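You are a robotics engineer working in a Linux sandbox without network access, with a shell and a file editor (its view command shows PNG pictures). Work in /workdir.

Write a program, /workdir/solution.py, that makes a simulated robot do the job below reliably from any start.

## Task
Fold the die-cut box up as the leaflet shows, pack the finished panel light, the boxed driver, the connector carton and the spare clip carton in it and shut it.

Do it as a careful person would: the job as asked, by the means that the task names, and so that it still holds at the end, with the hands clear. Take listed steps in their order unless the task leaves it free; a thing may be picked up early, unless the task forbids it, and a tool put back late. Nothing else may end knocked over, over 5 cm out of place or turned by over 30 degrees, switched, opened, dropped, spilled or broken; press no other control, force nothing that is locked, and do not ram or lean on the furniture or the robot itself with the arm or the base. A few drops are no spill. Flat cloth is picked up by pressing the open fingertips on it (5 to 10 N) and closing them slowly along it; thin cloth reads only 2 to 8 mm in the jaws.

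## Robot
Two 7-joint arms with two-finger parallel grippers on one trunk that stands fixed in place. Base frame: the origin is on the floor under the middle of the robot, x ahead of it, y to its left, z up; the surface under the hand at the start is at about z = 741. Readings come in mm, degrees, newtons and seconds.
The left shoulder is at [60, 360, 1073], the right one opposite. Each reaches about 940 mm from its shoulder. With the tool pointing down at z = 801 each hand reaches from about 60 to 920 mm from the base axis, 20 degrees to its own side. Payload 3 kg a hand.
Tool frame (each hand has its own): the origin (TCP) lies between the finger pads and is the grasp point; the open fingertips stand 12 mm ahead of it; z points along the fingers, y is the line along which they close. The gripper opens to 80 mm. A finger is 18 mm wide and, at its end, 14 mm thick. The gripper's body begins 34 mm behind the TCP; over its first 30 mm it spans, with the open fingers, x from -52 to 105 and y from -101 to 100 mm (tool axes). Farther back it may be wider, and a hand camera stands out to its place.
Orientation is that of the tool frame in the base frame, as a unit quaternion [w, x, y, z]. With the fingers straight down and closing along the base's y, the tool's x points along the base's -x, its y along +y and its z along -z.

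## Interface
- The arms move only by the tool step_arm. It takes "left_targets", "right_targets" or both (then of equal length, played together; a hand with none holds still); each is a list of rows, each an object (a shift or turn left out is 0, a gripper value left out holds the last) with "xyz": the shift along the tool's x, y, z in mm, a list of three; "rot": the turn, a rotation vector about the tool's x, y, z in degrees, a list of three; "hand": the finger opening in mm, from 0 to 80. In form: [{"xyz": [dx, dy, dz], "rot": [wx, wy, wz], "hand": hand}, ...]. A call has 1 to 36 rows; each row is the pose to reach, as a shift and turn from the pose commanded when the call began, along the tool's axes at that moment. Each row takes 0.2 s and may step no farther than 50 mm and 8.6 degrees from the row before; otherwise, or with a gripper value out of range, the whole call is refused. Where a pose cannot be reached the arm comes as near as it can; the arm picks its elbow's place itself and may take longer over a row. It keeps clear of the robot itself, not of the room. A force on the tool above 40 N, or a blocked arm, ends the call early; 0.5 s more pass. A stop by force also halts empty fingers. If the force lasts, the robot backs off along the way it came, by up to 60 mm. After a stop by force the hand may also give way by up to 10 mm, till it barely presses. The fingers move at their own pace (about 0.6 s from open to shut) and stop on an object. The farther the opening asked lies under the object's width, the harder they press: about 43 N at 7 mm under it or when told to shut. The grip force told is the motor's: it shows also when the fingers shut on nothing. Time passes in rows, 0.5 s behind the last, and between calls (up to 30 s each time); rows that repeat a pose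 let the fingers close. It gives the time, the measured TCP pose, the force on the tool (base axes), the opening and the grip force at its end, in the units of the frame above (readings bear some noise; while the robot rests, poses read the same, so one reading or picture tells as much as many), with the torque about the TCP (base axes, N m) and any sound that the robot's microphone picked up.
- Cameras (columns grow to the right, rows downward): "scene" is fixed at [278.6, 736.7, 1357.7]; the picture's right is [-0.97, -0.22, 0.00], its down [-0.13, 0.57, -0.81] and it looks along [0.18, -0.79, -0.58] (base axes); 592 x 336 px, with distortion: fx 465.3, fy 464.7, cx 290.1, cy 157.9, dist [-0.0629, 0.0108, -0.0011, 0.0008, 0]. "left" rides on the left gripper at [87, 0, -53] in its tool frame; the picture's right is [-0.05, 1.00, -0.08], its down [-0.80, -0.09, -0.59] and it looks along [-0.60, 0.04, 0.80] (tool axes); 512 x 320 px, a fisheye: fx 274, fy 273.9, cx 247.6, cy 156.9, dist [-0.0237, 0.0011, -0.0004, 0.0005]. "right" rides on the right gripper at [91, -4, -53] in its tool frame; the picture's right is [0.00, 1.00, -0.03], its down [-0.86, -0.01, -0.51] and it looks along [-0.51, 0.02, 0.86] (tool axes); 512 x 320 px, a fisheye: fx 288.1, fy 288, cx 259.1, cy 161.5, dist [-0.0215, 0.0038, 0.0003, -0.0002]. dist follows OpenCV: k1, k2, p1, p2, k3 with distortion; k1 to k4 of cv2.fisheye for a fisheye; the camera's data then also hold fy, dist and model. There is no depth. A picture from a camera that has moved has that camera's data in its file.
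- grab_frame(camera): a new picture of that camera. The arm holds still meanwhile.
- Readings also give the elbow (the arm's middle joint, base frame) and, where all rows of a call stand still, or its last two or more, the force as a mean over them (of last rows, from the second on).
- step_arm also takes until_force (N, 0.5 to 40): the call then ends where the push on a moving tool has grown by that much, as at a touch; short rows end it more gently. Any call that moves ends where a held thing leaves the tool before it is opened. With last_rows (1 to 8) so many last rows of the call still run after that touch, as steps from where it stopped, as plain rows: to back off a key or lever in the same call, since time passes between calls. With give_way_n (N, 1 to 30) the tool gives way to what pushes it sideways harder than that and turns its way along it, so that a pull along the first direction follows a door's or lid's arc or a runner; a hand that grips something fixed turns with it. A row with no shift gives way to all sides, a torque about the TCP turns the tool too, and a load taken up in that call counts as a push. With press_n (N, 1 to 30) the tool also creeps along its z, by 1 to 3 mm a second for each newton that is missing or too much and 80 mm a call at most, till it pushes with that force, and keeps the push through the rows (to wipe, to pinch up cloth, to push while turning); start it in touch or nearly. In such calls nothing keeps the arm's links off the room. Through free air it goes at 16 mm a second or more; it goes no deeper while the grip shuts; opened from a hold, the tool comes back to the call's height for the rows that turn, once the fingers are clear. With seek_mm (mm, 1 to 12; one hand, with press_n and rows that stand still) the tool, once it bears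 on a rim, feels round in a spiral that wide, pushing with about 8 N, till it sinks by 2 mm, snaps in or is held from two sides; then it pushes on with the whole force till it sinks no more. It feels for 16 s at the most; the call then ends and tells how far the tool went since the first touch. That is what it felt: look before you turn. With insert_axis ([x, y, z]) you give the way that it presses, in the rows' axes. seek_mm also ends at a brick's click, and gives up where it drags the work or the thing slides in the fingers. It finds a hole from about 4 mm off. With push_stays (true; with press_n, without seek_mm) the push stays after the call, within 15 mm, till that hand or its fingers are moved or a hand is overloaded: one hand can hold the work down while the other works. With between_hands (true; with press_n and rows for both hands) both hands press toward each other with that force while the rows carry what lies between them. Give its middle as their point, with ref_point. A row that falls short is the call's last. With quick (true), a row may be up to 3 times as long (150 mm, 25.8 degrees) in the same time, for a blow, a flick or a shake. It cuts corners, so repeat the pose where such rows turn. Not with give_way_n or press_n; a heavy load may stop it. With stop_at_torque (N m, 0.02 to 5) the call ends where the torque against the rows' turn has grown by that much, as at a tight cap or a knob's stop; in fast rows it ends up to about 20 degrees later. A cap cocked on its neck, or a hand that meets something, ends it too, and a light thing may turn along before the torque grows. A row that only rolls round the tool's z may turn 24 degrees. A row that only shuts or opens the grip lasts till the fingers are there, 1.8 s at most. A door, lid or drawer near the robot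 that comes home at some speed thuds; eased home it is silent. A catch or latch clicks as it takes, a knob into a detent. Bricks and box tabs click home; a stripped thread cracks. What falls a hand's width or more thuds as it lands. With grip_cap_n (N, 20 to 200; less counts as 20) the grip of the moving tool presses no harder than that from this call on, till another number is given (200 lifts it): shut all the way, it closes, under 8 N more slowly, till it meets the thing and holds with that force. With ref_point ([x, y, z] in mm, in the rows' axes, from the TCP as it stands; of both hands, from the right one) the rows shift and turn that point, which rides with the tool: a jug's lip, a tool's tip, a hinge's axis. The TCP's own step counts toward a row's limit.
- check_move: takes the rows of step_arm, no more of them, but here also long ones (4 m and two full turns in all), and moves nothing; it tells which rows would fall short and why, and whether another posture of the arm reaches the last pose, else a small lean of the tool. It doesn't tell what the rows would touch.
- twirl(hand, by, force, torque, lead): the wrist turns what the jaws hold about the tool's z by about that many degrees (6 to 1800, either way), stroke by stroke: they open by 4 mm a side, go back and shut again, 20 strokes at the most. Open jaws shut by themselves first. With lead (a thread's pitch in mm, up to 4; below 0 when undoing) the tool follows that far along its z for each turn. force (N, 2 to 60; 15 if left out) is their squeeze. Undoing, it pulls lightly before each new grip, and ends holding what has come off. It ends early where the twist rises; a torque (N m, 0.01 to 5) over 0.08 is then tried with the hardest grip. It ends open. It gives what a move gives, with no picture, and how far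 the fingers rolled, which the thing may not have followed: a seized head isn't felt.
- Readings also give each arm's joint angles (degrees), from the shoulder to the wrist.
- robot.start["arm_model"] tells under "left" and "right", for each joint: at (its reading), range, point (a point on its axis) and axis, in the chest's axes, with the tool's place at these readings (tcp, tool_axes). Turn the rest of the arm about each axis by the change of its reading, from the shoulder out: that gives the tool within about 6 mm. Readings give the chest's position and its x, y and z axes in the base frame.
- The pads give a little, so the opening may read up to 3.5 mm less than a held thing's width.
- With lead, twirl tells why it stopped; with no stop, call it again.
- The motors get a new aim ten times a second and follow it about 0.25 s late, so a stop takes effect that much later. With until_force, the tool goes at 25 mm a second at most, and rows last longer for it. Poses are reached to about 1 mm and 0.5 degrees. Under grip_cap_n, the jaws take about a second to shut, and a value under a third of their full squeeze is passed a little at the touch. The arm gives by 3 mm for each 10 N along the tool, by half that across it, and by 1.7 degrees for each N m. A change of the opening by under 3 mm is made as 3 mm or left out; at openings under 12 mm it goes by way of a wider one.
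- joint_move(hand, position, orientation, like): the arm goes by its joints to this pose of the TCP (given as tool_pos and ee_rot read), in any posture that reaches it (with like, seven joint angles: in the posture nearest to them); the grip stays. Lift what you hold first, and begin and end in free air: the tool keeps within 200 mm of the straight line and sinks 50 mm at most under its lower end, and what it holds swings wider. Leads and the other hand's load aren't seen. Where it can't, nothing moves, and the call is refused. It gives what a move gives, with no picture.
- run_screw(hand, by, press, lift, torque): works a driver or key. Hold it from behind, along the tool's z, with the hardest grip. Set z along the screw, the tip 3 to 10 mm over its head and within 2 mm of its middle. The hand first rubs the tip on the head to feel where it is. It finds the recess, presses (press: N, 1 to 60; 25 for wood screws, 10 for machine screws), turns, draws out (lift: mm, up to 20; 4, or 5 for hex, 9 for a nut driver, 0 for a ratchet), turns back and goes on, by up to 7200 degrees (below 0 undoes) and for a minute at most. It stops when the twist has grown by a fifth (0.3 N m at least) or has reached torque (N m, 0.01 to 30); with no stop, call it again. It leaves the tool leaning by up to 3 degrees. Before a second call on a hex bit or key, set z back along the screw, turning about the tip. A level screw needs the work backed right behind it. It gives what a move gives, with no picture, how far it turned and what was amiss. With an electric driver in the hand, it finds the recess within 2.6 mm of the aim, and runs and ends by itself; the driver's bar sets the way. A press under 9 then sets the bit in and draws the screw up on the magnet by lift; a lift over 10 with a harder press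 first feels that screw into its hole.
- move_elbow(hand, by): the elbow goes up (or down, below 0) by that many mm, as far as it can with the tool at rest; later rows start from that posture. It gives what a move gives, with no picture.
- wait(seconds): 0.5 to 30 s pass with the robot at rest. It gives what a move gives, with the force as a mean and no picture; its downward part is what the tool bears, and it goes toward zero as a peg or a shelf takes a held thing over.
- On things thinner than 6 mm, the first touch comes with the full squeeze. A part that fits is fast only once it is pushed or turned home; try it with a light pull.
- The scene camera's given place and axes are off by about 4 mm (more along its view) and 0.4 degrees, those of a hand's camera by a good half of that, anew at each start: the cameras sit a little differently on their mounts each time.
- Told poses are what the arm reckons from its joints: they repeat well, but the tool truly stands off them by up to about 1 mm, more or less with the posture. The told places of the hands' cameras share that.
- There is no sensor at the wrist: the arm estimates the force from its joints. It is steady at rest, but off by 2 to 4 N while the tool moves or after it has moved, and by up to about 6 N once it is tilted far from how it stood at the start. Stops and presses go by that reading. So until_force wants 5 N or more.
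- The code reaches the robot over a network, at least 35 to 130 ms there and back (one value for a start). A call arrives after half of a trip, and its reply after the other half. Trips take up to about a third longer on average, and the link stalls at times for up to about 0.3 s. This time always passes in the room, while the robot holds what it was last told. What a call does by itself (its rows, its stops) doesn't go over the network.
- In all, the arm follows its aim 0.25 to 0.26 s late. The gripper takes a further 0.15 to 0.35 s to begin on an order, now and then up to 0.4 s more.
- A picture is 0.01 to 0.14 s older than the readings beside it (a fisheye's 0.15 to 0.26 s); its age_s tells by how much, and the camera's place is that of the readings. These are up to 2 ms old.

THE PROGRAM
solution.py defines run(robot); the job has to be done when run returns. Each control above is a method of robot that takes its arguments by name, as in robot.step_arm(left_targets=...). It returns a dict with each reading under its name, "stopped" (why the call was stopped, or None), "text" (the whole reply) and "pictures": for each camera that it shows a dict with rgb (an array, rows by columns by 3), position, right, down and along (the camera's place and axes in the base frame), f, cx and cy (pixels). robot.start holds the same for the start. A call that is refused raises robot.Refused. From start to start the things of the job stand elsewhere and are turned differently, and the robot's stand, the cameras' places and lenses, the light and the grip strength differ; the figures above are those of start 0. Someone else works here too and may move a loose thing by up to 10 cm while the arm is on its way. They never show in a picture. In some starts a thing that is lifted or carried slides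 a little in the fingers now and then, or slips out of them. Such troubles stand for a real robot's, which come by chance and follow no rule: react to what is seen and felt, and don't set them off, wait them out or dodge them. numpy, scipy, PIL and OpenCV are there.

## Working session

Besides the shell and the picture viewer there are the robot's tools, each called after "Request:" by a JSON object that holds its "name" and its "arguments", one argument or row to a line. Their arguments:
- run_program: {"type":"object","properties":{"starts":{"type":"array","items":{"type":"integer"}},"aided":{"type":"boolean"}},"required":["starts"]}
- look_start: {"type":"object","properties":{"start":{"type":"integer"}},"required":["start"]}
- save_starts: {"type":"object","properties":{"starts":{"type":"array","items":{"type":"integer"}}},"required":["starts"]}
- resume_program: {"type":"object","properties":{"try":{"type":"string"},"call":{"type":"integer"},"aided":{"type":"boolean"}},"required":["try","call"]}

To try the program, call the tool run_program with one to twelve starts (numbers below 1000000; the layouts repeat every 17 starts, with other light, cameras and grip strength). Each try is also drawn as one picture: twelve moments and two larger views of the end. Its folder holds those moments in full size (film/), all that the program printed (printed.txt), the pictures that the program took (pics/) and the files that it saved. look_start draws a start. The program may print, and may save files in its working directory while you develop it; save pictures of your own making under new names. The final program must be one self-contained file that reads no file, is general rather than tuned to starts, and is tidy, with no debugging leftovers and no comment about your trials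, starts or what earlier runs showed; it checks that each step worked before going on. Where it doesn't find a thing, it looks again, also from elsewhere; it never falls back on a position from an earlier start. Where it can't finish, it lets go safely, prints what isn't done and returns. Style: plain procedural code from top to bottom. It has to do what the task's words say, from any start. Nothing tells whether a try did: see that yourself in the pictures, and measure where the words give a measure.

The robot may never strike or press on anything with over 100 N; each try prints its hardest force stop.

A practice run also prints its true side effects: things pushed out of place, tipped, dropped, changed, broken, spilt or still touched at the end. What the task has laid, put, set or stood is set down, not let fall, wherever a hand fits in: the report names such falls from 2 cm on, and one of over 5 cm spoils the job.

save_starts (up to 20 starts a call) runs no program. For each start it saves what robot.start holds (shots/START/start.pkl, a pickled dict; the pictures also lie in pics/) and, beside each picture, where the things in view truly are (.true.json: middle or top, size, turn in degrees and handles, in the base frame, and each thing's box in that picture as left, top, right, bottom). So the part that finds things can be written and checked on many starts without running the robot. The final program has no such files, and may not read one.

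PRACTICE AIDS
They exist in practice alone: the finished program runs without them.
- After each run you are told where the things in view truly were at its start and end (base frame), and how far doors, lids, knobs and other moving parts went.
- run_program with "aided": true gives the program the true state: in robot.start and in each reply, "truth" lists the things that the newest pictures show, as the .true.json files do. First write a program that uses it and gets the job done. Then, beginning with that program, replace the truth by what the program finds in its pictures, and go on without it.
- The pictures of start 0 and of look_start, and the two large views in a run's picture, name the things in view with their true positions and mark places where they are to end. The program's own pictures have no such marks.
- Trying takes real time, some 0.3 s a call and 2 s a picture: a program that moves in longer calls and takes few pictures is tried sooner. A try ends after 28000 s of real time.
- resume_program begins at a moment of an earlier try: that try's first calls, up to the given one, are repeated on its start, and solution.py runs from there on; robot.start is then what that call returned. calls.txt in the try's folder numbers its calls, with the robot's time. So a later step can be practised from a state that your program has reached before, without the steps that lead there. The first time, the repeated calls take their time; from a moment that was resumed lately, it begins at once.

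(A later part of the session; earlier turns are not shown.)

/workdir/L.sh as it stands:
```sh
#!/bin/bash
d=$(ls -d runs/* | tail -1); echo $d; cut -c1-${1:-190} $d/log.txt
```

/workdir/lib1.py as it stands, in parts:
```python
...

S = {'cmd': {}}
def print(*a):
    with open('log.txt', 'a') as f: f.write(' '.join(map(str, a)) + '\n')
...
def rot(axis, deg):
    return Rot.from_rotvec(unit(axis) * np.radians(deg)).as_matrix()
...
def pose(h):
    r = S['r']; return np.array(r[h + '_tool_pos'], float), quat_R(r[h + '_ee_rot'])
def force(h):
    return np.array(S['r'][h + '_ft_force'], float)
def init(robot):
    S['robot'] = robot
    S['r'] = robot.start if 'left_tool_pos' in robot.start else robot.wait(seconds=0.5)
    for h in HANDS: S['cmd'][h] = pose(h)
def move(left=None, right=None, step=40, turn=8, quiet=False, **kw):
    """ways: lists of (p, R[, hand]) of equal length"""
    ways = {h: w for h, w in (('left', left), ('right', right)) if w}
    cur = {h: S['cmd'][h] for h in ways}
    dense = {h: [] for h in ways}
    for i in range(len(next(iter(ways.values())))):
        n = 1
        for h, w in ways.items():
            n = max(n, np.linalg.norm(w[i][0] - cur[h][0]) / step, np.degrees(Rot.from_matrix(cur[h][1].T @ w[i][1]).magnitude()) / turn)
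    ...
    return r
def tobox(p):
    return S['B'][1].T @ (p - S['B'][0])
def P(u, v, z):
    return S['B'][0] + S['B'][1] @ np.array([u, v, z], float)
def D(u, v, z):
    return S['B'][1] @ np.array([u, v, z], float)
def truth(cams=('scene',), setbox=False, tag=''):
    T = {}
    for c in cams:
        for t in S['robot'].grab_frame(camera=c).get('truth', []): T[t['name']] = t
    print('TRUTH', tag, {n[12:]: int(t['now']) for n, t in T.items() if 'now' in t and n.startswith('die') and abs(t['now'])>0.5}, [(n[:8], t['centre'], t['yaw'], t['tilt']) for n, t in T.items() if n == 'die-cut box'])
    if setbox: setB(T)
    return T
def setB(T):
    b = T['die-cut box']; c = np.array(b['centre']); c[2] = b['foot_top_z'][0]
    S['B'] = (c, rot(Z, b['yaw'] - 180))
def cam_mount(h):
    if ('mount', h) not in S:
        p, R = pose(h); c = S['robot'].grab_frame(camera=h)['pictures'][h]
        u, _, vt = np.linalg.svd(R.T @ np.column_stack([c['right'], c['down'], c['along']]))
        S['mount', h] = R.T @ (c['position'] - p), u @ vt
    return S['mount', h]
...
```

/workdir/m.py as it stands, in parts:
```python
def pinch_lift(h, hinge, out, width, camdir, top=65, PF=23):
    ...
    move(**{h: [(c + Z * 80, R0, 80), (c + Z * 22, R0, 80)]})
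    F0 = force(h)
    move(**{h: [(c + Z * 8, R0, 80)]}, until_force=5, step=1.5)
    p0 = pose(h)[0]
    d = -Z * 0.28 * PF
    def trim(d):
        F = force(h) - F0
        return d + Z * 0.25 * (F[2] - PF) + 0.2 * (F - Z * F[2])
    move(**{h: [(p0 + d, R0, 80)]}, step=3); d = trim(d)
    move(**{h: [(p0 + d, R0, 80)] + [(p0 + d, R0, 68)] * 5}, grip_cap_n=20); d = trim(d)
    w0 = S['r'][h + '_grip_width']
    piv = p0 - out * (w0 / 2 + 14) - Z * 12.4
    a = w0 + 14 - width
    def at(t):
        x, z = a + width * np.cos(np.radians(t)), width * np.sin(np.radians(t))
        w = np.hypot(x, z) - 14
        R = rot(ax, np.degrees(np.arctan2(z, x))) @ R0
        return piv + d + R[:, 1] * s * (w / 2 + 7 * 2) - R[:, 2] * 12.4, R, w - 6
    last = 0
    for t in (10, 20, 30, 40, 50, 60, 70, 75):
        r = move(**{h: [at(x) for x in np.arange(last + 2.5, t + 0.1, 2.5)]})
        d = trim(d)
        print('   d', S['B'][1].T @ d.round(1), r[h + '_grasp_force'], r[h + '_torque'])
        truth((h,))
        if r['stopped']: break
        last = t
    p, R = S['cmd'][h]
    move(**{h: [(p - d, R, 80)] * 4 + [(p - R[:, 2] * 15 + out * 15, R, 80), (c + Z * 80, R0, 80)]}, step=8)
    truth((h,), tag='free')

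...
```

Request:
{"name": "run_program", "arguments": {
  "starts": [0],
  "aided": true
}}

```text
start 0: the program ran to its end; ended at 24 s after 22 calls; force stops 2, the hardest at 42 N; side effects: none; picture: runs/016_start0/film.png
truly, at the start (base frame, mm): die-cut box middle [552.0, 45.0, 743.0], turned 166.0 degrees; finished panel light middle [522.0, 340.0, 830.0], turned -4.0 degrees; die-cut box inside top [551.0, 43.0, 744.0], turned 166.0 degrees; boxed driver middle [542.0, -375.0, 752.0], turned 158.0 degrees; connector carton middle [326.0, -329.0, 751.0], turned 51.0 degrees; spare clip carton middle [408.0, -363.0, 751.0], turned -94.0 degrees; spring clip middle [594.0, 330.0, 829.0], turned to -0.0 degrees (shut 0.0, open 140.0); die-cut box front wall middle [581.0, 166.0, 743.0], turned to -0.0 degrees (shut 90.0, open 0.0); die-cut box wall top middle [588.0, 195.0, 743.0], turned to -0.0 degrees (shut 90.0, open 0.0); die-cut box lid flap middle [468.0, -303.0, 743.0], turned to 0.0 degrees (shut 90.0, open 0.0); die-cut box left front ear middle [723.0, 131.0, 743.0], turned to 0.0 degrees (shut 90.0, open 0.0); die-cut box inner wall middle [595.0, 223.0, 743.0], turned to -0.0 degrees (shut 90.0, open 0.0); die-cut box lid middle [495.0, -192.0, 743.0], turned to 0.0 degrees (shut 90.0, open 0.0); die-cut box left side middle [694.0, 11.0, 743.0], turned to 0.0 degrees (shut 90.0, open 0.0); die-cut box right lid wing middle [362.0, -163.0, 743.0], turned to 0.0 degrees (shut 90.0, open 0.0); spring clip middle [449.0, 339.0, 829.0], turned to -0.0 degrees (shut 0.0, open 140.0)
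truly, at the end (base frame, mm): die-cut box middle [564.0, 41.0, 743.0], turned 166.0 degrees; finished panel light middle [522.0, 340.0, 830.0], turned -4.0 degrees; die-cut box inside top [564.0, 39.0, 744.0], turned 166.0 degrees; boxed driver middle [542.0, -375.0, 752.0], turned 158.0 degrees; connector carton middle [326.0, -329.0, 751.0], turned 51.0 degrees; spare clip carton middle [408.0, -363.0, 751.0], turned -94.0 degrees; die-cut box right side middle [422.0, 75.0, 743.0], turned to 0.2 degrees (shut 90.0, open 0.0); die-cut box right front ear middle [452.0, 195.0, 743.0], turned to 0.0 degrees (shut 90.0, open 0.0); die-cut box right back ear middle [393.0, -45.0, 743.0], turned to 0.0 degrees (shut 90.0, open 0.0); die-cut box front wall middle [594.0, 161.0, 743.0], turned to 0.0 degrees (shut 90.0, open 0.0); die-cut box back wall middle [535.0, -80.0, 743.0], turned to -0.0 degrees (shut 90.0, open 0.0); die-cut box wall top middle [601.0, 190.0, 743.0], turned to 0.0 degrees (shut 90.0, open 0.0); die-cut box inner wall middle [608.0, 219.0, 743.0], turned to 0.0 degrees (shut 90.0, open 0.0); die-cut box right lid wing middle [373.0, -167.0, 743.0], turned to 0.0 degrees (shut 90.0, open 0.0); spring clip middle [449.0, 339.0, 829.0], turned to -0.0 degrees (shut 0.0, open 140.0); die-cut box lid flap middle [479.0, -307.0, 743.0], turned to 0.0 degrees (shut 90.0, open 0.0)
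truly, parts that move: spring clip turns from 0 (shut) to 140 (open) degrees: -0 at the start, -0 to -0 on the way, -0 at the end; die-cut box front wall turns from 90 (shut) to 0 (open) degrees: -0 at the start, -0 to -0 on the way, 0 at the end; die-cut box wall top turns from 90 (shut) to 0 (open) degrees: -0 at the start, -0 to -0 on the way, 0 at the end; die-cut box lid flap turns from 90 (shut) to 0 (open) degrees: 0 at the start, 0 to 0 on the way, 0 at the end; die-cut box left front ear turns from 90 (shut) to 0 (open) degrees: 0 at the start, 0 to 0 on the way, 0 at the end; die-cut box inner wall turns from 90 (shut) to 0 (open) degrees: -0 at the start, -0 to -0 on the way, 0 at the end; die-cut box lid turns from 90 (shut) to 0 (open) degrees: 0 at the start, 0 to 0 on the way, -0 at the end; die-cut box left side turns from 90 (shut) to 0 (open) degrees: 0 at the start, 0 to 0 on the way, 0 at the end
```

```bash
cd /workdir && ./L.sh 150
```

```text
runs/016_start0
3.6 left at [-136.2   -0.5   22.1] err [-0.4 -0.5  0.1] 0.2 F [0.3 0.4 0.7] w 80.1 q [21, 25, 13, 142, -22, 14, -49] 
5.5 left at [-135.8   -0.3   15.7] err [-0.  -0.3  7.7] 0.3 F [-0.1  1.1  1. ] w 80.1 q [22, 26, 12, 142, -23, 14, -48] stopped in row 7 (left hand): 
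6.6 left at [-135.3   -0.2   14.5] err [0.5 0.1 5.2] 1.1 F [-5.1  4.2 13.8] w 79.5 q [24, 27, 10, 142, -25, 12, -47] 
8.9 left at [-1.357e+02  1.000e-01  1.440e+01] err [ 1.2 -0.4  7.6] 1.8 F [-0.3  1.4  0.6] w 79.8 q [25, 26, 9, 142, -25, 10, -46] stopped in row 2 (l
10.3 left at [-134.6   -0.4   17.4] err [ 0.8 -1.1 11.1] 2.3 F [-6.3  3.9 27.2] w 75.0 q [17, 27, 17, 140, -20, 18, -52] 
   d [ -2.55756933   1.64585513 -13.8       ] 0.1 [-0.33, -1.19, 0.17]
TRUTH  {} [('die-cut ', [555.0, 44.0, 743.0], 166.0, 0)]
11.7 left at [-131.7   -0.4   21.2] err [ 2.5 -1.8  9.1] 2.2 F [-2.4  1.2 24.2] w 71.4 q [13, 28, 21, 137, -15, 26, -57] 
   d [ -3.11400128   1.82016374 -13.7       ] 0.1 [-0.42, -1.13, 0.3]
TRUTH  {} [('die-cut ', [555.0, 44.0, 743.0], 166.0, 0)]
13.1 left at [-1.292e+02 -1.000e-01  2.560e+01] err [ 2.2 -1.7  8.8] 1.9 F [-3.7 -0.1 23. ] w 71.1 q [10, 30, 24, 132, -11, 35, -61] 
   d [ -3.91513178   1.72966561 -13.9       ] 0.0 [-0.22, -1.07, 0.2]
TRUTH  {} [('die-cut ', [555.0, 44.0, 743.0], 166.0, 0)]
15.0 left at [-1.255e+02 -1.000e-01  2.910e+01] err [ 2.7 -1.6  8.4] 1.9 F [-1.2 -0.2 23.5] w 66.9 q [9, 32, 25, 128, -9, 44, -64] 
   d [ -4.20675698   1.65927566 -13.9       ] 0.1 [-0.16, -0.86, 0.2]
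TRUTH  {} [('die-cut ', [554.0, 44.0, 743.0], 166.0, 0)]
16.4 left at [-122.    -0.    32.9] err [ 1.7 -1.4  8.9] 1.6 F [-7.3  2.2 25.5] w 66.1 q [8, 34, 26, 122, -7, 52, -66] 
   d [ -5.73191777   2.01124803 -13.5       ] 0.0 [-0.2, -0.83, 0.2]
TRUTH  {} [('die-cut ', [554.0, 44.0, 743.0], 166.0, 0)]
17.8 left at [-1.173e+02  1.000e-01  3.520e+01] err [ 2.7 -1.6  8.1] 1.5 F [-2.6 -0.  25. ] w 60.8 q [8, 37, 26, 117, -5, 61, -67] 
   d [ -6.31516817   1.87046813 -13.1       ] 0.1 [-0.17, -0.77, 0.17]
TRUTH  {} [('die-cut ', [553.0, 44.0, 743.0], 166.0, 0)]
19.7 left at [-1.124e+02  1.000e-01  3.700e+01] err [ 2.5 -1.5  7.8] 1.3 F [-0.1 -0.2 21.9] w 56.3 q [8, 41, 26, 110, -4, 70, -68] 
   d [ -6.38891325   1.74979641 -13.6       ] 0.1 [-0.15, -0.48, 0.29]
TRUTH  {} [('die-cut ', [553.0, 44.0, 743.0], 166.0, 0)]
20.8 left at [-110.9   -0.3   39.3] err [ 1.1 -1.9 10. ] 3.5 F [-0.9 -0.1  6.8] w 57.1 q [8, 41, 26, 110, -4, 71, -68] stopped in row 2 (left hand): t
   d [ -6.58333005   1.70286978 -17.8       ] 0.0 [0.09, -0.18, 0.12]
TRUTH  {} [('die-cut ', [554.0, 44.0, 743.0], 166.0, 0)]
24.0 left at [-1.357e+02  1.000e-01  7.840e+01] err [ 0.1  0.1 -1.6] 0.5 F [-0.3  2.1  1. ] w 80.1 q [12, 16, 23, 144, -17, 22, -53] 
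TRUTH free {} [('die-cut ', [564.0, 41.0, 743.0], 166.0, 0)]
```

```bash
cd /workdir
python3 - <<'EOF'
s=open('/workdir/m.py').read()
s=s.replace("""step=3); d = trim(d)
""","""step=0.7); d = trim(d)
    move(**{h: [(p0 + d, R0, 80)]}, step=0.5)
""")
s=s.replace("def at(t):","def at(t, d):").replace("[at(x) for x in np.arange(last + 2.5, t + 0.1, 2.5)]","[at(x, d0 + (d - d0) * (x - last) / (t - last)) for x in np.arange(last + 1.25, t + 0.1, 1.25)]")
s=s.replace("        d = trim(d)\n","        d0, d = d, trim(d)\n").replace("grip_cap_n=20); d = trim(d)","grip_cap_n=20); d0, d = d, trim(d)")
s=s.replace("S['B'][1].T @ d.round(1)","(S['B'][1].T @ d).round(1)")
open('/workdir/m.py','w').write(s)
s=open('/workdir/lib1.py').read()
s=s.replace("S = {'cmd': {}}","S = {'cmd': {}}\nnp.set_printoptions(suppress=True, precision=1)")
open('/workdir/lib1.py','w').write(s)
EOF
cat lib1.py m.py > solution.py
```

```text
(no output)
```

Request:
{"name": "run_program", "arguments": {
  "starts": [0],
  "aided": true
}}

```text
start 0: the program ran to its end; ended at 38 s after 23 calls; force stops 0; side effects: none; picture: runs/017_start0/film.png
truly, at the start (base frame, mm): die-cut box middle [552.0, 45.0, 743.0], turned 166.0 degrees; finished panel light middle [522.0, 340.0, 830.0], turned -4.0 degrees; die-cut box inside top [551.0, 43.0, 744.0], turned 166.0 degrees; boxed driver middle [542.0, -375.0, 752.0], turned 158.0 degrees; connector carton middle [326.0, -329.0, 751.0], turned 51.0 degrees; spare clip carton middle [408.0, -363.0, 751.0], turned -94.0 degrees; spring clip middle [594.0, 330.0, 829.0], turned to -0.0 degrees (shut 0.0, open 140.0); die-cut box front wall middle [581.0, 166.0, 743.0], turned to -0.0 degrees (shut 90.0, open 0.0);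 die-cut box wall top middle [588.0, 195.0, 743.0], turned to -0.0 degrees (shut 90.0, open 0.0); die-cut box lid flap middle [468.0, -303.0, 743.0], turned to 0.0 degrees (shut 90.0, open 0.0); die-cut box left front ear middle [723.0, 131.0, 743.0], turned to 0.0 degrees (shut 90.0, open 0.0); die-cut box inner wall middle [595.0, 223.0, 743.0], turned to -0.0 degrees (shut 90.0, open 0.0); die-cut box lid middle [495.0, -192.0, 743.0], turned to 0.0 degrees (shut 90.0, open 0.0); die-cut box left side middle [694.0, 11.0, 743.0], turned to 0.0 degrees (shut 90.0, open 0.0); die-cut box right lid wing middle [362.0, -163.0, 743.0], turned to 0.0 degrees (shut 90.0, open 0.0); spring clip middle [449.0, 339.0, 829.0], turned to -0.0 degrees (shut 0.0, open 140.0)
truly, at the end (base frame, mm): die-cut box middle [551.0, 47.0, 743.0], turned 167.0 degrees; finished panel light middle [522.0, 340.0, 830.0], turned -4.0 degrees; die-cut box inside top [551.0, 45.0, 744.0], turned 167.0 degrees; boxed driver middle [542.0, -375.0, 752.0], turned 158.0 degrees; connector carton middle [326.0, -329.0, 751.0], turned 51.0 degrees; spare clip carton middle [408.0, -363.0, 751.0], turned -94.0 degrees; die-cut box right side middle [409.0, 80.0, 746.0], turned to 7.6 degrees (shut 90.0, open 0.0); die-cut box right back ear middle [381.0, -40.0, 746.0], turned to 0.0 degrees (shut 90.0, open 0.0); die-cut box right front ear middle [437.0, 200.0, 746.0], turned to 0.0 degrees (shut 90.0, open 0.0); die-cut box back wall middle [523.0, -74.0, 743.0], turned to -0.0 degrees (shut 90.0, open 0.0); die-cut box front wall middle [579.0, 168.0, 743.0], turned to 0.0 degrees (shut 90.0, open 0.0); die-cut box wall top middle [586.0, 197.0, 743.0], turned to 0.0 degrees (shut 90.0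, open 0.0); die-cut box inner wall middle [593.0, 226.0, 743.0], turned to -0.0 degrees (shut 90.0, open 0.0); die-cut box right lid wing middle [362.0, -163.0, 743.0], turned to 0.0 degrees (shut 90.0, open 0.0); spring clip middle [449.0, 339.0, 829.0], turned to -0.0 degrees (shut 0.0, open 140.0); die-cut box lid flap middle [470.0, -302.0, 743.0], turned to 0.0 degrees (shut 90.0, open 0.0)
truly, parts that move: spring clip turns from 0 (shut) to 140 (open) degrees: -0 at the start, -0 to -0 on the way, -0 at the end; die-cut box front wall turns from 90 (shut) to 0 (open) degrees: -0 at the start, -0 to 0.1 on the way, 0 at the end; die-cut box wall top turns from 90 (shut) to 0 (open) degrees: -0 at the start, -0 to -0 on the way, 0 at the end; die-cut box lid flap turns from 90 (shut) to 0 (open) degrees: 0 at the start, 0 to 0 on the way, 0 at the end; die-cut box left front ear turns from 90 (shut) to 0 (open) degrees: 0 at the start, 0 to 0 on the way, 0 at the end; die-cut box inner wall turns from 90 (shut) to 0 (open) degrees: -0 at the start, -0 to -0 on the way, -0 at the end; die-cut box lid turns from 90 (shut) to 0 (open) degrees: 0 at the start, 0 to 0 on the way, -0 at the end; die-cut box left side turns from 90 (shut) to 0 (open) degrees: 0 at the start, 0 to 0 on the way, 0 at the end
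```

```bash
cd /workdir && ./L.sh 150
```

```text
runs/017_start0
3.6 left at [-136.3   -0.7   22.5] err [-0.5 -0.7  0.5] 0.3 F [0.4 0.6 1. ] w 80.1 q [21, 25, 13, 142, -22, 14, -49] 
5.7 left at [-135.7   -0.3   15.6] err [ 0.1 -0.3  7.6] 0.1 F [-0.1  1.5  0.5] w 80.1 q [22, 26, 12, 142, -23, 13, -48] stopped in row 8 (left hand): 
8.2 left at [-135.3   -0.4   14.5] err [ 0.4 -0.1  5.3] 1.0 F [-2.8  2.6 13.1] w 79.8 q [24, 27, 10, 142, -24, 12, -47] 
10.0 left at [-135.3   -0.5   14.1] err [ 1.1 -0.6  7.7] 1.5 F [-5.5  3.9 19. ] w 79.5 q [24, 27, 10, 142, -25, 11, -46] 
16.6 left at [-135.7   -0.8   14.2] err [ 0.7 -0.9  7.8] 1.4 F [-7.5  3.7 19. ] w 72.8 q [24, 27, 10, 142, -25, 11, -46] 
18.8 left at [-134.9   -0.8   18.3] err [ 1.3 -1.5  7.8] 1.9 F [-4.9  0.4 17.4] w 71.1 q [17, 27, 17, 140, -19, 19, -53] 
   d [ -3.3   1.  -12.1] 15.0 [-0.07, -0.99, 0.19]
TRUTH  {'right side': 8} [('die-cut ', [552.0, 45.0, 743.0], 167.0, 0)]
21.0 left at [-132.9   -0.8   22.1] err [ 1.7 -1.5  8.2] 2.1 F [-7.1  0.8 20.6] w 70.0 q [12, 28, 22, 136, -14, 28, -58] 
   d [ -4.8   1.  -12.9] 17.7 [-0.13, -1.25, 0.23]
TRUTH  {'right side': 16} [('die-cut ', [552.0, 45.0, 743.0], 167.0, 0)]
23.7 left at [-130.1   -0.9   26.6] err [ 2.5 -1.6  9. ] 2.3 F [-7.2  0.  22.7] w 68.0 q [10, 30, 24, 132, -10, 36, -62] 
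   d [ -6.3   0.9 -13.2] 17.0 [-0.22, -1.12, 0.25]
TRUTH  {'right side': 25} [('die-cut ', [552.0, 45.0, 743.0], 167.0, 0)]
25.9 left at [-126.5   -0.7   29.8] err [ 3.5 -1.3  8.5] 2.0 F [-0.9  1.5 22.6] w 63.0 q [9, 32, 25, 127, -8, 46, -64] 
   d [ -6.5   1.1 -13.6] 0.0 [-0.22, -0.69, 0.32]
TRUTH  {'right side': 7} [('die-cut ', [551.0, 45.0, 743.0], 167.0, 0)]
28.1 left at [-121.7   -0.7   32.8] err [ 3.6 -1.5  8.5] 1.7 F [-1.9  1.4 21.9] w 58.8 q [8, 35, 26, 121, -6, 55, -66] 
   d [ -7.    1.2 -14.1] 0.0 [-0.31, -0.59, 0.19]
TRUTH  {'right side': 7} [('die-cut ', [550.0, 45.0, 743.0], 167.0, 0)]
30.8 left at [-117.1   -0.4   34.8] err [ 3.3 -1.4  8.5] 1.5 F [-1.7 -0.2 23. ] w 53.8 q [8, 39, 26, 114, -5, 65, -67] 
   d [ -7.4   1.1 -14.4] 0.0 [-0.06, -0.64, 0.18]
TRUTH  {'right side': 7} [('die-cut ', [550.0, 46.0, 743.0], 167.0, 0)]
33.0 left at [-114.3   -0.4   37.7] err [ 0.7 -1.3 10. ] 3.4 F [-10.5   2.1  32.3] w 53.5 q [8, 42, 26, 109, -4, 71, -68] 
   d [ -9.5   1.4 -12.3] 0.1 [-0.35, -1.68, 0.35]
TRUTH  {'right side': 7} [('die-cut ', [550.0, 46.0, 743.0], 167.0, 0)]
34.4 left at [-112.2   -0.5   40.7] err [ 1.9 -1.7 10.5] 5.1 F [-9.8  1.4 33.9] w 50.7 q [8, 43, 26, 108, -3, 74, -68] 
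   d [-11.6   1.5  -9.8] 0.0 [-0.64, -2.69, 0.39]
TRUTH  {'right side': 7} [('die-cut ', [550.0, 46.0, 743.0], 167.0, 0)]
37.6 left at [-136.1    0.7   80.4] err [-0.3  0.7  0.4] 0.4 F [ 0.2 -0.1  1.2] w 79.5 q [12, 16, 23, 145, -17, 21, -53] 
TRUTH free {'right side': 7} [('die-cut ', [551.0, 47.0, 743.0], 167.0, 0)]
```

```bash
cd /workdir
cat > tr.py <<'EOF'
import json,glob,pickle
def truths(s):
    T={}
    for f in glob.glob(f'shots/{s}/pics/*.true.json'):
        d=json.load(open(f))
        for t in (d if isinstance(d,list) else d.get('things',d)): T[t['name']]=t
    return T
E=[300,330,290,470,400,430,450,370,415,440,385,335,350,353,485,440,460]
if __name__=='__main__':
    for s in range(17):
        T=truths(s);g=lambda n:[int(x) for x in T[n]['centre'][:2]]+[int(T[n]['yaw'])] if n in T else None
        b=g('die-cut box');b[2]=b[2]%360-180
        print(s,'edge',E[s],'box',b,'lamp',g('finished panel light'),g('boxed driver'),g('connector carton'),g('spare clip carton'))
EOF
python3 tr.py
```

```text
0 edge 300 box [552, 45, -14] lamp [522, 340, -4] [542, -375, 158] [326, -329, 51] [408, -363, -94]
1 edge 330 box [594, -31, -5] lamp [540, 247, -3] [390, -475, -179] [487, -505, 40] [768, -539, 174]
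2 edge 290 box [450, 150, 3] lamp [509, 491, -4] [590, -259, 52] [410, -312, -133] [742, -240, 125]
3 edge 470 box [662, 85, -9] lamp [669, 366, 3] [934, -261, 78] [757, -503, -8] [749, -401, 81]
4 edge 400 box [590, -99, -29] lamp [666, 219, -6] [640, -439, -131] [473, -512, -135] [716, -553, 139]
5 edge 430 box [608, -6, -21] lamp [645, 289, -7] [607, -486, 68] [671, -496, -8] [459, -470, 168]
6 edge 450 box [651, 77, -38] lamp [642, 366, 2] [883, -453, -113] [514, -429, 28] [698, -463, 30]
7 edge 370 box [545, 85, 19] lamp [536, 384, 6] [865, -284, -160] [652, -403, -48] [490, -290, 127]
8 edge 415 box [607, 23, -11] lamp [624, 336, 0] [572, -496, -91] [840, -404, 8] [561, -387, 99]
9 edge 440 box [674, 55, -4] lamp [609, 308, 6] [648, -501, -114] [635, -372, 168] [766, -399, 137]
10 edge 385 box [535, 10, 8] lamp [569, 374, 2] [778, -315, 7] [528, -412, 38] [664, -393, 48]
11 edge 335 box [569, 15, -38] lamp [577, 302, -6] [638, -348, -177] [360, -449, -175] [456, -406, -8]
12 edge 350 box [546, 13, -10] lamp [522, 382, 4] [453, -428, -17] [631, -510, -179] [709, -329, -95]
13 edge 353 box [561, 4, 2] lamp [555, 278, 2] [723, -574, -124] [515, -452, -122] [748, -425, -171]
14 edge 485 box [679, -60, -2] lamp [672, 352, 1] [908, -394, -175] [882, -334, 29] [660, -492, 32]
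15 edge 440 box [572, -99, 1] lamp [630, 195, -3] [501, -583, -101] [890, -531, -8] [730, -548, 178]
16 edge 460 box [643, -86, -18] lamp [682, 248, -5] [741, -622, 58] [748, -483, 112] [567, -576, 108]
```

View /workdir/v/m_scene0.png

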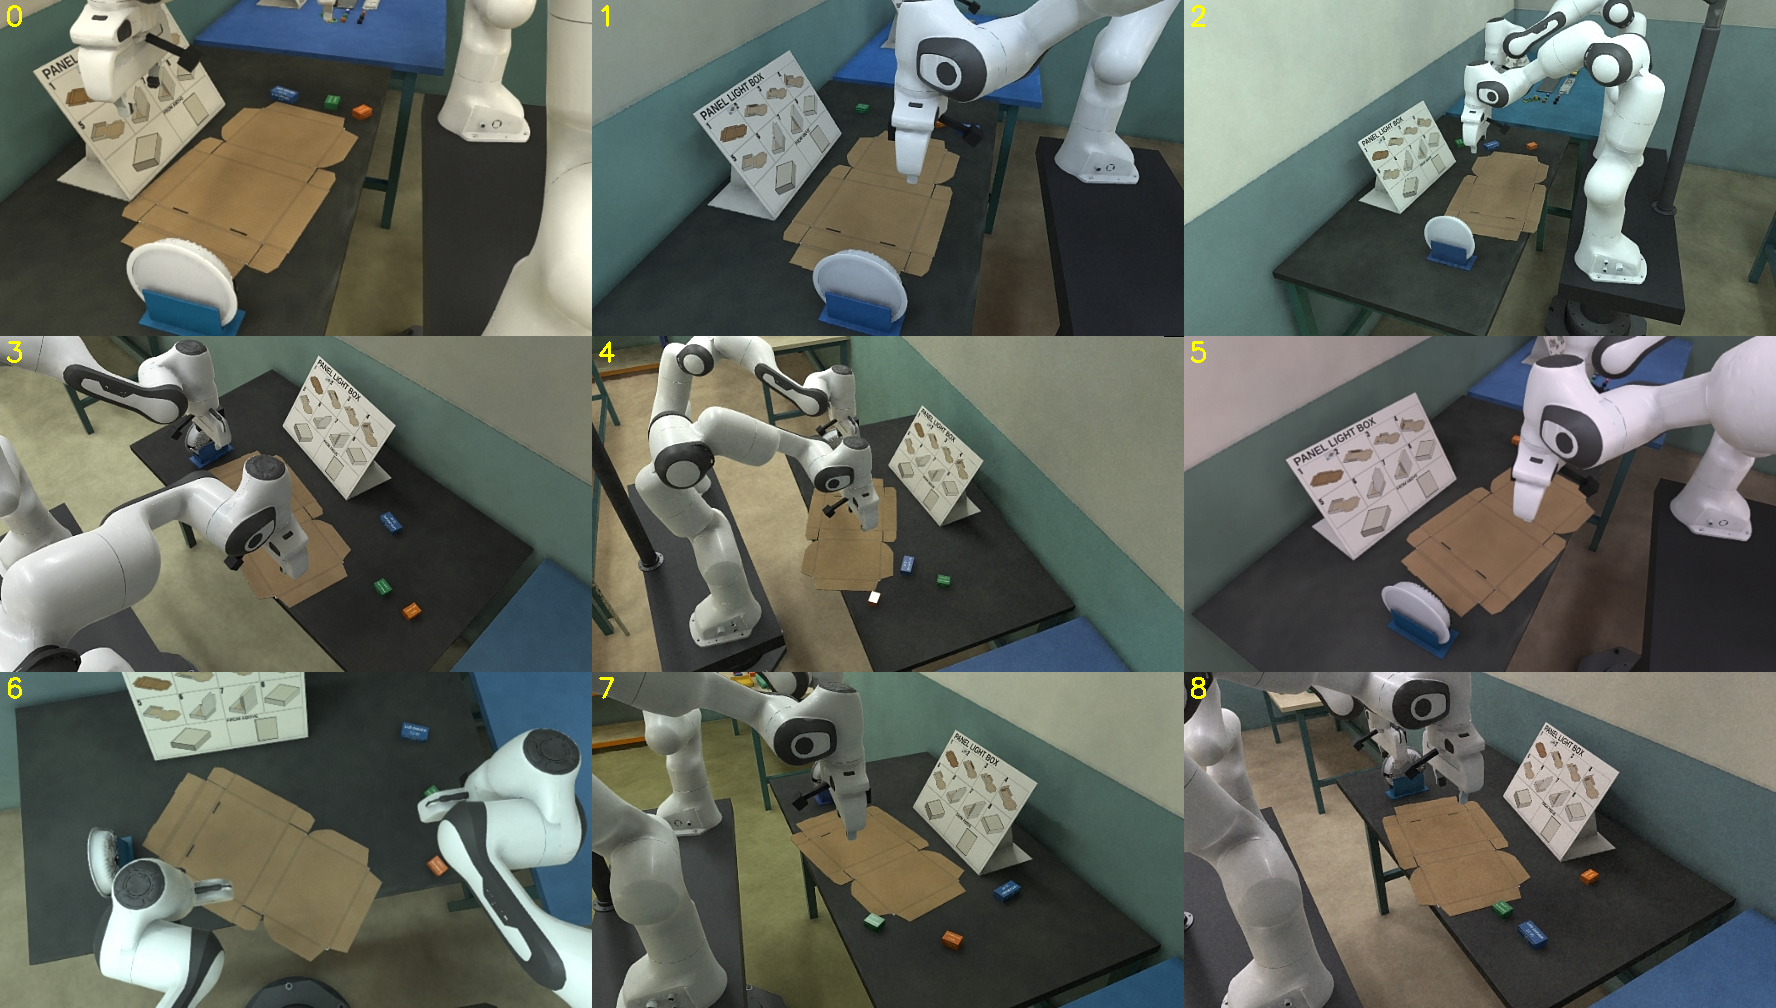

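```bash
cd /workdir && python3 - <<'EOF'
s=open('/workdir/lib1.py').read()
i=s.index('def move('); j=s.index('def tobox')
new='''FLIP = np.diag([1.0, -1, -1])
def angles(h, R):
    """(camera azimuth, lean x, lean y) of a tool orientation, degrees"""
    up = -R[:, 2]
    n = np.hypot(up[0], up[1])
    lean = up[:2] / max(n, 1e-9) * np.degrees(np.arctan2(n, up[2]))
    x = Rot.from_rotvec([lean[1], -lean[0], 0], degrees=True).apply(R[:, 0])
    mid = 110 if h == 'left' else 250
    return np.array([(np.degrees(np.arctan2(x[1], x[0])) - mid + 180) % 360 - 180 + mid, *lean])
def orient(az, lx=0, ly=0):
    return Rot.from_rotvec([-ly, lx, 0], degrees=True).as_matrix() @ rot(Z, az) @ FLIP
def T(az, lu=0, lv=0):
    return S['B'][1] @ orient(az, lu, lv)
def move(left=None, right=None, step=40, turn=8, quiet=False, free=False, **kw):
    """ways: lists of (p, R[, hand]) of equal length"""
    ways = {h: w for h, w in (('left', left), ('right', right)) if w}
    cur = {h: S['cmd'][h] for h in ways}
    dense = {h: [] for h in ways}
    for i in range(len(next(iter(ways.values())))):
        n = 1
        for h, w in ways.items():
            n = max(n, np.linalg.norm(w[i][0] - cur[h][0]) / step, np.linalg.norm(angles(h, w[i][1]) - angles(h, cur[h][1])) / turn)
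        n = int(np.ceil(n - 1e-6))
        while True:
            part = {}
            for h, w in ways.items():
                p0, a0, a1 = cur[h][0], angles(h, cur[h][1]), angles(h, w[i][1])
                part[h] = [(p0 + (w[i][0] - p0) * k / n, orient(*(a0 + (a1 - a0) * k / n)), w[i][2] if len(w[i]) > 2 else None) for k in range(n + 1)]
            if all(Rot.from_matrix(a[1].T @ b[1]).magnitude() < np.radians(8.4) for q in part.values() for a, b in zip(q, q[1:])): break
            n += 1
        for h in ways:
            dense[h] += part[h][1:]; cur[h] = part[h][-1][:2]
    N = len(next(iter(dense.values())))
    for a in range(0, N, 36):
        args = {}
        for h in ways:
            p0, R0 = S['cmd'][h]; rows = []
            for p, R, g in dense[h][a:a + 36]:
                row = {'xyz': (R0.T @ (p - p0)).tolist(), 'rot': Rot.from_matrix(R0.T @ R).as_rotvec(degrees=True).tolist()}
                if g is not None: row['hand'] = float(g)
                rows.append(row)
            args[h + '_targets'] = rows
            S['cmd'][h] = (p, R)
        S['r'] = r = S['robot'].step_arm(**args, **kw); S['n'] = S.get('n', 0) + 1
        for h in ways:
            p1, R1 = pose(h); p, R = S['cmd'][h]
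            if not quiet: print(f"#{S['n']} {r['time_s']:.0f}s", h[0], np.round(tobox(p1), 1).tolist(), 'e', np.round(S['B'][1].T @ (p1 - p), 1).tolist(), round(np.degrees(Rot.from_matrix(R1.T @ R).magnitude()), 1), 'F', np.round(S['B'][1].T @ force(h)).astype(int).tolist(), 'w', r[h + '_grip_width'], round(r[h + '_grasp_force']), 'q', ' '.join(str(int(q)) for q in r[h + '_joint angles']), '' if not r['stopped'] else 'touch' if 'changed by' in r['stopped'] else 'STOP ' + r['stopped'][8:90])
            if free or r['stopped'] or 'press_n' in kw or 'give_way_n' in kw or np.linalg.norm(p1 - p) > 16: S['cmd'][h] = pose(h)
        extra = [l for l in r['text'].split('\\n') if not l.startswith(('left_', 'right_', 'time_s', 'chest', 'left joints allow', 'right joints allow', 'stopped in', 'stops so far'))]
        if extra: print('   TEXT', extra)
        if r['stopped']: break
    return r
def go(h, way, **kw):
    return move(**{h: way}, **kw)
'''
s=s[:i]+new+s[j:]
i=s.index('def truth(');j=s.index('def cam_mount')
s=s[:i]+'''def truth(cams=('scene',), setbox=False, tag=''):
    TT = {}
    for c in cams:
        S['n'] = S.get('n', 0) + 1
        for t in S['robot'].grab_frame(camera=c).get('truth', []): TT[t['name']] = t
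    short = lambda n: ''.join(w[0] if w in ('left', 'right') else w[:2].title() for w in n[12:].split())
    print(f"#{S['n']} TRUTH", tag, ' '.join(sorted(f"{short(n)}={t['now']:.0f}" for n, t in TT.items() if 'now' in t and n.startswith('die') and abs(t['now'])>1.5)), [(t['centre'], t['yaw'], t['tilt']) for n, t in TT.items() if n == 'die-cut box'])
    if setbox: setB(TT)
    return TT
def setB(TT):
    b = TT['die-cut box']; c = np.array(b['centre']); c[2] = S.get('zt', b['foot_top_z'][0])
    S['B'] = (c, rot(Z, b['yaw'] - 180))
'''+s[j:]
open('/workdir/lib1.py','w').write(s)
EOF
cat > f1.py <<'EOF'

PARK = {'left': np.array([420, 330, 1030.0]), 'right': np.array([420, -330, 1030.0])}
def rise(h, z):
    p, R = S['cmd'][h]
    return np.array([p[0], p[1], max(p[2], S['B'][0][2] + z)]), R
def park(h):
    go(h, [rise(h, 230), (PARK[h], orient(180))], free=True, quiet=True)
def hover(h, p, R, w, z=230):
    up = rise(h, z)
    go(h, [up + (w,), (np.array([p[0], p[1], S['B'][0][2] + z]), R, w), (p, R, w)], free=True)
def drag(h, c, yaw):
    R = T(90 if h == 'left' else 270)
    hover(h, P(0, -40, 22), R, 80)
    go(h, [(P(0, -40, 8), R, 80)], until_force=5, step=1.5)
    p, R = S['cmd'][h]
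    S['zt'] = p[2] - 15.4
    Q = rot(Z, yaw) @ S['B'][1].T
    q = np.array([c[0], c[1], S['B'][0][2]]) + Q @ (p - S['B'][0])
    go(h, [(p, R)] * 5 + [(q, Q @ R)], press_n=10, step=8, turn=2)
    go(h, [rise(h, 150)], free=True)
    truth((h,), setbox=True)

def pinch_lift(h, hinge, out, width, az, top=58, PF=20, z=100):
    ax = np.cross(out, Z)
    R0 = T(az)
    s = np.sign(R0[:, 1] @ out)
    R1 = rot(ax, -0.7) @ R0
    c = hinge + out * (width + 4 - 40)
    hover(h, c + Z * 22, R1, 80, z)
    F0 = force(h)
    go(h, [(c + Z * 8, R1, 80)], until_force=5, step=1.5)
    p0 = pose(h)[0]
    d = -Z * 0.38 * PF
    go(h, [(p0 + d, R1, 80)] + [(p0 + d, R1, 62)] * 3, step=0.7, grip_cap_n=20)
    w0 = S['r'][h + '_grip_width']
    piv = p0 - out * (w0 / 2 + 14) - Z * 12.4
    a = w0 + 14 - width
    def at(t):
        x, z = a + width * np.cos(np.radians(t)), width * np.sin(np.radians(t))
        w = np.hypot(x, z) - 14
        R = rot(ax, np.degrees(np.arctan2(z, x))) @ R0
        return piv + d + R[:, 1] * s * (w / 2 + 14) - R[:, 2] * 12.4, R, 55
    r = go(h, [at(x) for x in np.linspace(0, top, 16)[1:]])
    truth((h,))
    p, R = S['cmd'][h]
    go(h, [(p - d / 2, R, 80)] * 4 + [(p - d + Z * 3, R, 80), (c + Z * 25, R0, 80), (c + Z * 80, R0, 80)], step=10, turn=5, free=True)
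    truth((h,), tag='free', setbox=True)

def side_pose(s, v, t, lean=0):
    c, n = np.cos(np.radians(t)), np.sin(np.radians(t))
    r = 53.3 if t < 90 else 39
    d = r * c + 1.5 * n
    z = max(1.5 + r * n - 1.5 * c - (10 + 4.3 * t / 90 if t < 90 else 0), 5)
    R = T(0 if s > 0 else 180, lean * s)
    return P(s * (119.5 + d), v, z) + R[:, 0] * 9 - R[:, 2] * 12.4, R, 80

def fold_sides():
    V = 35
    hover('left', *side_pose(1, V, 0)[:2], 80, 100) if False else None
    for h, s in (('left', 1), ('right', -1)):
        p, R, w = side_pose(s, s * V, 15)
        hover(h, p + D(s * 6, 0, 0), R, w, 120)
    last = 15
    for top in (60, 90, 115, 135, 140, 145):
        ts = np.linspace(last, top, int(abs(top - last) / 5) + 1)
        r = move(left=[side_pose(1, V, t) for t in ts], right=[side_pose(-1, -V, t, np.clip((t - 60) / 4, 0, 15)) for t in ts])
        truth(('left', 'right'), tag='held')
        last = top
        if r['stopped']: break
        if top > 130:
            ts = np.linspace(top, 65, 10); last = 65
            move(left=[side_pose(1, V, t) for t in ts], right=[side_pose(-1, -V, t, np.clip((t - 60) / 4, 0, 15)) for t in ts], quiet=True)
            truth(('left', 'right'), tag='free')
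EOF
cat > m.py <<'EOF'

def run(robot):
    init(robot)
    setB({t['name']: t for t in robot.start['truth']})
    c = (600, -30) if S['B'][0][0] > 600 else (450, 150)
    drag('left', c, 0)
    pinch_lift('left', P(119.5, 50, 0), D(1, 0, 0), 53.3, 90)
    pinch_lift('left', P(-119.5, 0, 0), D(-1, 0, 0), 53.3, 90)
    fold_sides()
EOF
cat lib1.py f1.py m.py > solution.py
```

```text
(no output)
```

Request:
{"name": "run_program", "arguments": {
  "starts": [14],
  "aided": true
}}

```text
start 14: the program ran to its end; ended at 77 s after 48 calls; force stops 1, the hardest at 40 N; side effects: none; picture: runs/018_start14/film.png
truly, at the start (base frame, mm): die-cut box middle [679.0, -60.0, 748.0], turned 178.0 degrees; finished panel light middle [672.0, 352.0, 835.0], turned 1.0 degrees; die-cut box inside top [679.0, -62.0, 750.0], turned 178.0 degrees; boxed driver middle [908.0, -394.0, 758.0], turned -175.0 degrees; connector carton middle [882.0, -334.0, 757.0], turned 29.0 degrees; spare clip carton middle [660.0, -492.0, 757.0], turned 32.0 degrees; die-cut box right front ear middle [538.0, 68.0, 748.0], turned to -0.0 degrees (shut 90.0, open 0.0); die-cut box right side middle [533.0, -55.0, 748.0], turned to 0.0 degrees (shut 90.0, open 0.0); die-cut box right lid wing middle [535.0, -302.0, 748.0], turned to 0.0 degrees (shut 90.0, open 0.0); die-cut box front wall middle [683.0, 64.0, 748.0], turned to -0.0 degrees (shut 90.0, open 0.0); die-cut box wall top middle [685.0, 94.0, 748.0], turned to -0.0 degrees (shut 90.0, open 0.0); die-cut box inner wall middle [686.0, 123.0, 748.0], turned to -0.0 degrees (shut 90.0, open 0.0); spring clip middle [599.0, 345.0, 835.0], turned to -0.0 degrees (shut 0.0, open 140.0); die-cut box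 lid flap middle [667.0, -418.0, 748.0], turned to 0.0 degrees (shut 90.0, open 0.0); die-cut box right back ear middle [529.0, -179.0, 748.0], turned to 0.0 degrees (shut 90.0, open 0.0); die-cut box lid middle [671.0, -303.0, 748.0], turned to 0.0 degrees (shut 90.0, open 0.0)
truly, at the end (base frame, mm): die-cut box middle [625.0, -40.0, 748.0], turned 179.0 degrees; finished panel light middle [672.0, 352.0, 835.0], turned 1.0 degrees; die-cut box inside top [625.0, -42.0, 750.0], turned 179.0 degrees; boxed driver middle [908.0, -394.0, 758.0], turned -175.0 degrees; connector carton middle [882.0, -334.0, 757.0], turned 29.0 degrees; spare clip carton middle [660.0, -492.0, 757.0], turned 32.0 degrees; die-cut box right side middle [479.0, -38.0, 748.0], turned to 0.5 degrees (shut 90.0, open 0.0); die-cut box left side middle [771.0, -42.0, 748.0], turned to 0.3 degrees (shut 90.0, open 0.0); die-cut box left front ear middle [773.0, 81.0, 748.0], turned to -0.0 degrees (shut 90.0, open 0.0); die-cut box right back ear middle [477.0, -162.0, 748.0], turned to 0.0 degrees (shut 90.0, open 0.0); die-cut box right front ear middle [481.0, 85.0, 748.0], turned to 0.0 degrees (shut 90.0, open 0.0); die-cut box left back ear middle [769.0, -166.0, 748.0], turned to 0.1 degrees (shut 90.0, open 0.0); die-cut box front wall middle [627.0, 84.0, 748.0], turned to 0.0 degrees (shut 90.0, open 0.0); die-cut box back wall middle [623.0, -165.0, 748.0], turned to -0.0 degrees (shut 90.0, open 0.0); die-cut box wall top middle [627.0, 114.0, 748.0], turned to -0.0 degrees (shut 90.0, open 0.0); box leaflet middle [993.0, 4.0, 879.0], turned -86.0 degrees
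truly, parts that move: die-cut box right front ear turns from 90 (shut) to 0 (open) degrees: -0 at the start, -0 to -0 on the way, 0 at the end; die-cut box right side turns from 90 (shut) to 0 (open) degrees: 0 at the start, 0 to 0.5 on the way, 0.5 at the end; die-cut box right lid wing turns from 90 (shut) to 0 (open) degrees: 0 at the start, 0 to 0 on the way, 0 at the end; die-cut box front wall turns from 90 (shut) to 0 (open) degrees: -0 at the start, -0 to -0 on the way, 0 at the end; die-cut box wall top turns from 90 (shut) to 0 (open) degrees: -0 at the start, -0 to -0 on the way, -0 at the end; die-cut box inner wall turns from 90 (shut) to 0 (open) degrees: -0 at the start, -0 to -0 on the way, -0 at the end; spring clip turns from 0 (shut) to 140 (open) degrees: -0 at the start, -0 to -0 on the way, -0 at the end; die-cut box lid flap turns from 90 (shut) to 0 (open) degrees: 0 at the start, 0 to 0 on the way, 0 at the end
```

```bash
cd /workdir && ./L.sh 250
```

```text
runs/018_start14
#1 4s l [-0.4, -40.5, 22.3] e [-0.4, -0.5, 0.3] 0.2 F [1, -1, 2] w 80.1 0 q 29 65 12 60 -13 55 -49 
#2 7s l [-0.6, -40.1, 14.9] e [-0.6, -0.1, 6.9] 0.1 F [-1, -1, 1] w 80.1 0 q 29 66 12 59 -13 54 -49 touch
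#3 10s l [-76.1, -13.9, 14.8] e [3.1, -0.9, -0.1] 0.6 F [4, -3, 9] w 79.4 0 q 27 51 12 89 -14 40 -43 
#4 12s l [-78.7, -13.0, 143.8] e [-2.6, 0.9, -6.2] 0.6 F [-1, -2, 0] w 80.1 0 q 25 37 15 92 -11 51 -44 
#5 TRUTH   [([626.0, -38.0, 748.0], 178.0, 0)]
#6 14s l [137.5, 49.1, 22.1] e [0.7, -0.9, 0.1] 0.5 F [0, -1, 1] w 80.1 0 q 21 73 11 45 -12 62 -61 
#7 16s l [136.7, 49.4, 14.8] e [-0.1, -0.6, 6.8] 0.2 F [-2, 1, 0] w 80.1 0 q 21 74 11 45 -12 62 -61 touch
#8 21s l [137.7, 49.8, 14.4] e [1.1, 0.4, 7.2] 0.6 F [-3, 1, 12] w 62.7 1 q 21 75 12 42 -12 63 -61 
#9 24s l [116.8, 49.5, 38.1] e [2.6, 0.1, 6.8] 0.6 F [4, -1, 13] w 53.7 0 q 48 59 -29 90 -32 -1 -17 
#10 TRUTH   [([622.0, -39.0, 748.0], 179.0, 0)]
#11 29s l [137.3, 50.5, 80.4] e [0.5, 0.5, 0.4] 0.4 F [0, 0, 0] w 79.6 0 q 19 65 13 52 -13 63 -60 
#12 TRUTH free  [([609.0, -39.0, 748.0], 179.0, 0)]
#13 32s l [-137.0, -0.4, 22.8] e [-0.2, -0.4, 0.8] 0.4 F [-2, 0, 3] w 79.6 0 q 28 35 14 120 -19 26 -33 
#14 34s l [-136.4, 0.0, 15.0] e [0.4, 0.0, 7.0] 0.3 F [-1, 0, 0] w 79.6 0 q 28 36 13 119 -20 25 -32 touch
#15 38s l [-136.7, -0.7, 14.4] e [-0.3, -0.7, 7.0] 1.2 F [0, -2, 1] w 67.3 4 q 29 36 12 120 -21 24 -31 STOP in row 12 (left hand): the force on the tool passed its limit at 40 N (the reading
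#16 42s l [-115.3, -1.0, 36.9] e [-0.7, -1.0, 5.2] 0.6 F [-4, 0, 14] w 53.0 0 q 13 53 27 87 0 74 -53 
#17 TRUTH   [([613.0, -40.0, 748.0], 179.0, 0)]
#18 46s l [-137.1, 0.2, 80.3] e [-0.3, 0.2, 0.3] 0.4 F [1, -1, 0] w 80.1 0 q 23 28 19 122 -16 32 -36 
#19 TRUTH free  [([625.0, -40.0, 748.0], 179.0, 0)]
#20 50s l [150.9, 31.2, 120.4] e [-35.5, -3.8, 103.0] 9.3 F [0, 0, 3] w 80.1 0 q 19 75 27 29 -27 78 -138 
   TEXT ['left hand out of reach, approached as far as the arm can: row 12 (row 12: the arm is stretched; short by 7.0 mm and 2.0 degrees)']
#21 53s r [-187.4, -34.4, 17.9] e [-1.1, 0.6, 0.5] 0.3 F [2, -1, 2] w 80.1 0 q 21 26 12 139 -20 16 53 
#22 54s l [151.6, 32.5, 109.4] e [-4.9, -2.5, 63.0] 8.2 F [-1, 0, 0] w 80.1 0 q 20 78 25 25 -26 78 -140 
#22 54s r [-184.2, -35.4, 17.6] e [-27.8, -0.4, -28.8] 0.3 F [1, -1, 0] w 80.1 0 q 21 26 12 138 -20 16 53 
   TEXT ['left hand out of reach, approached as far as the arm can: row 1 (row 1: the arm is stretched; short by 25.0 mm and 2.0 degrees)']
#24 TRUTH held  [([625.0, -40.0, 748.0], 179.0, 0)]
#25 55s l [152.2, 33.5, 88.7] e [22.2, -1.5, 35.8] 5.4 F [-2, 0, 0] w 80.1 0 q 20 79 25 25 -26 76 -143 
#25 55s r [-170.0, -35.3, 31.5] e [-38.5, -0.3, -20.1] 7.3 F [-1, -2, 0] w 80.1 0 q 19 25 13 137 -19 18 51 
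   TEXT ['left hand out of reach, approached as far as the arm can: row 1 (row 1: the arm is stretched; short by 11.0 mm and 1.0 degrees)']
#27 TRUTH held  [([625.0, -40.0, 748.0], 179.0, 0)]
#28 57s l [113.1, 35.1, 49.1] e [-0.3, 0.1, -0.8] 0.6 F [1, -1, 0] w 80.1 0 q 15 65 22 59 -24 59 -142 
#28 57s r [-116.2, -34.5, 48.2] e [-0.1, 0.5, 0.8] 0.3 F [0, 0, 0] w 80.1 0 q 33 25 -3 134 -34 9 65 
#30 TRUTH held  [([625.0, -40.0, 748.0], 179.0, 0)]
#31 59s l [101.8, 35.2, 42.3] e [-0.2, 0.2, -0.2] 0.6 F [1, -1, 0] w 80.1 0 q 14 63 22 64 -24 56 -141 
#31 59s r [-105.4, -34.8, 40.7] e [-0.5, 0.2, 0.9] 0.1 F [1, 0, 1] w 80.1 0 q 35 28 -6 132 -36 7 67 
#33 TRUTH held  [([625.0, -40.0, 748.0], 179.0, 0)]
#36 TRUTH free  [([625.0, -40.0, 748.0], 179.0, 0)]
#37 66s l [99.0, 35.9, 40.3] e [-0.6, 0.9, 0.2] 0.3 F [0, -2, -1] w 80.1 0 q 13 62 23 66 -25 55 -140 
#37 66s r [-102.2, -35.2, 37.5] e [0.3, -0.2, 0.1] 0.2 F [0, 1, 2] w 80.1 0 q 35 28 -6 132 -36 7 67 
#39 TRUTH held  [([625.0, -40.0, 748.0], 179.0, 0)]
#42 TRUTH free  [([625.0, -40.0, 748.0], 179.0, 0)]
#43 74s l [97.3, 35.3, 36.8] e [-0.1, 0.3, -0.7] 0.4 F [1, -1, 0] w 80.1 0 q 39 61 -16 67 17 53 -160 
#43 74s r [-100.2, -35.2, 35.6] e [0.1, -0.2, 0.9] 0.1 F [0, -2, 0] w 80.1 0 q 35 29 -6 131 -36 7 66 
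#45 TRUTH held  [([625.0, -40.0, 748.0], 179.0, 0)]
   TEXT ['left hand out of reach, approached as far as the arm can: row 10 (row 10: the arm is stretched; short by 3.0 mm and 0.0 degrees)']
#48 TRUTH free  [([625.0, -40.0, 748.0], 179.0, 0)]
```

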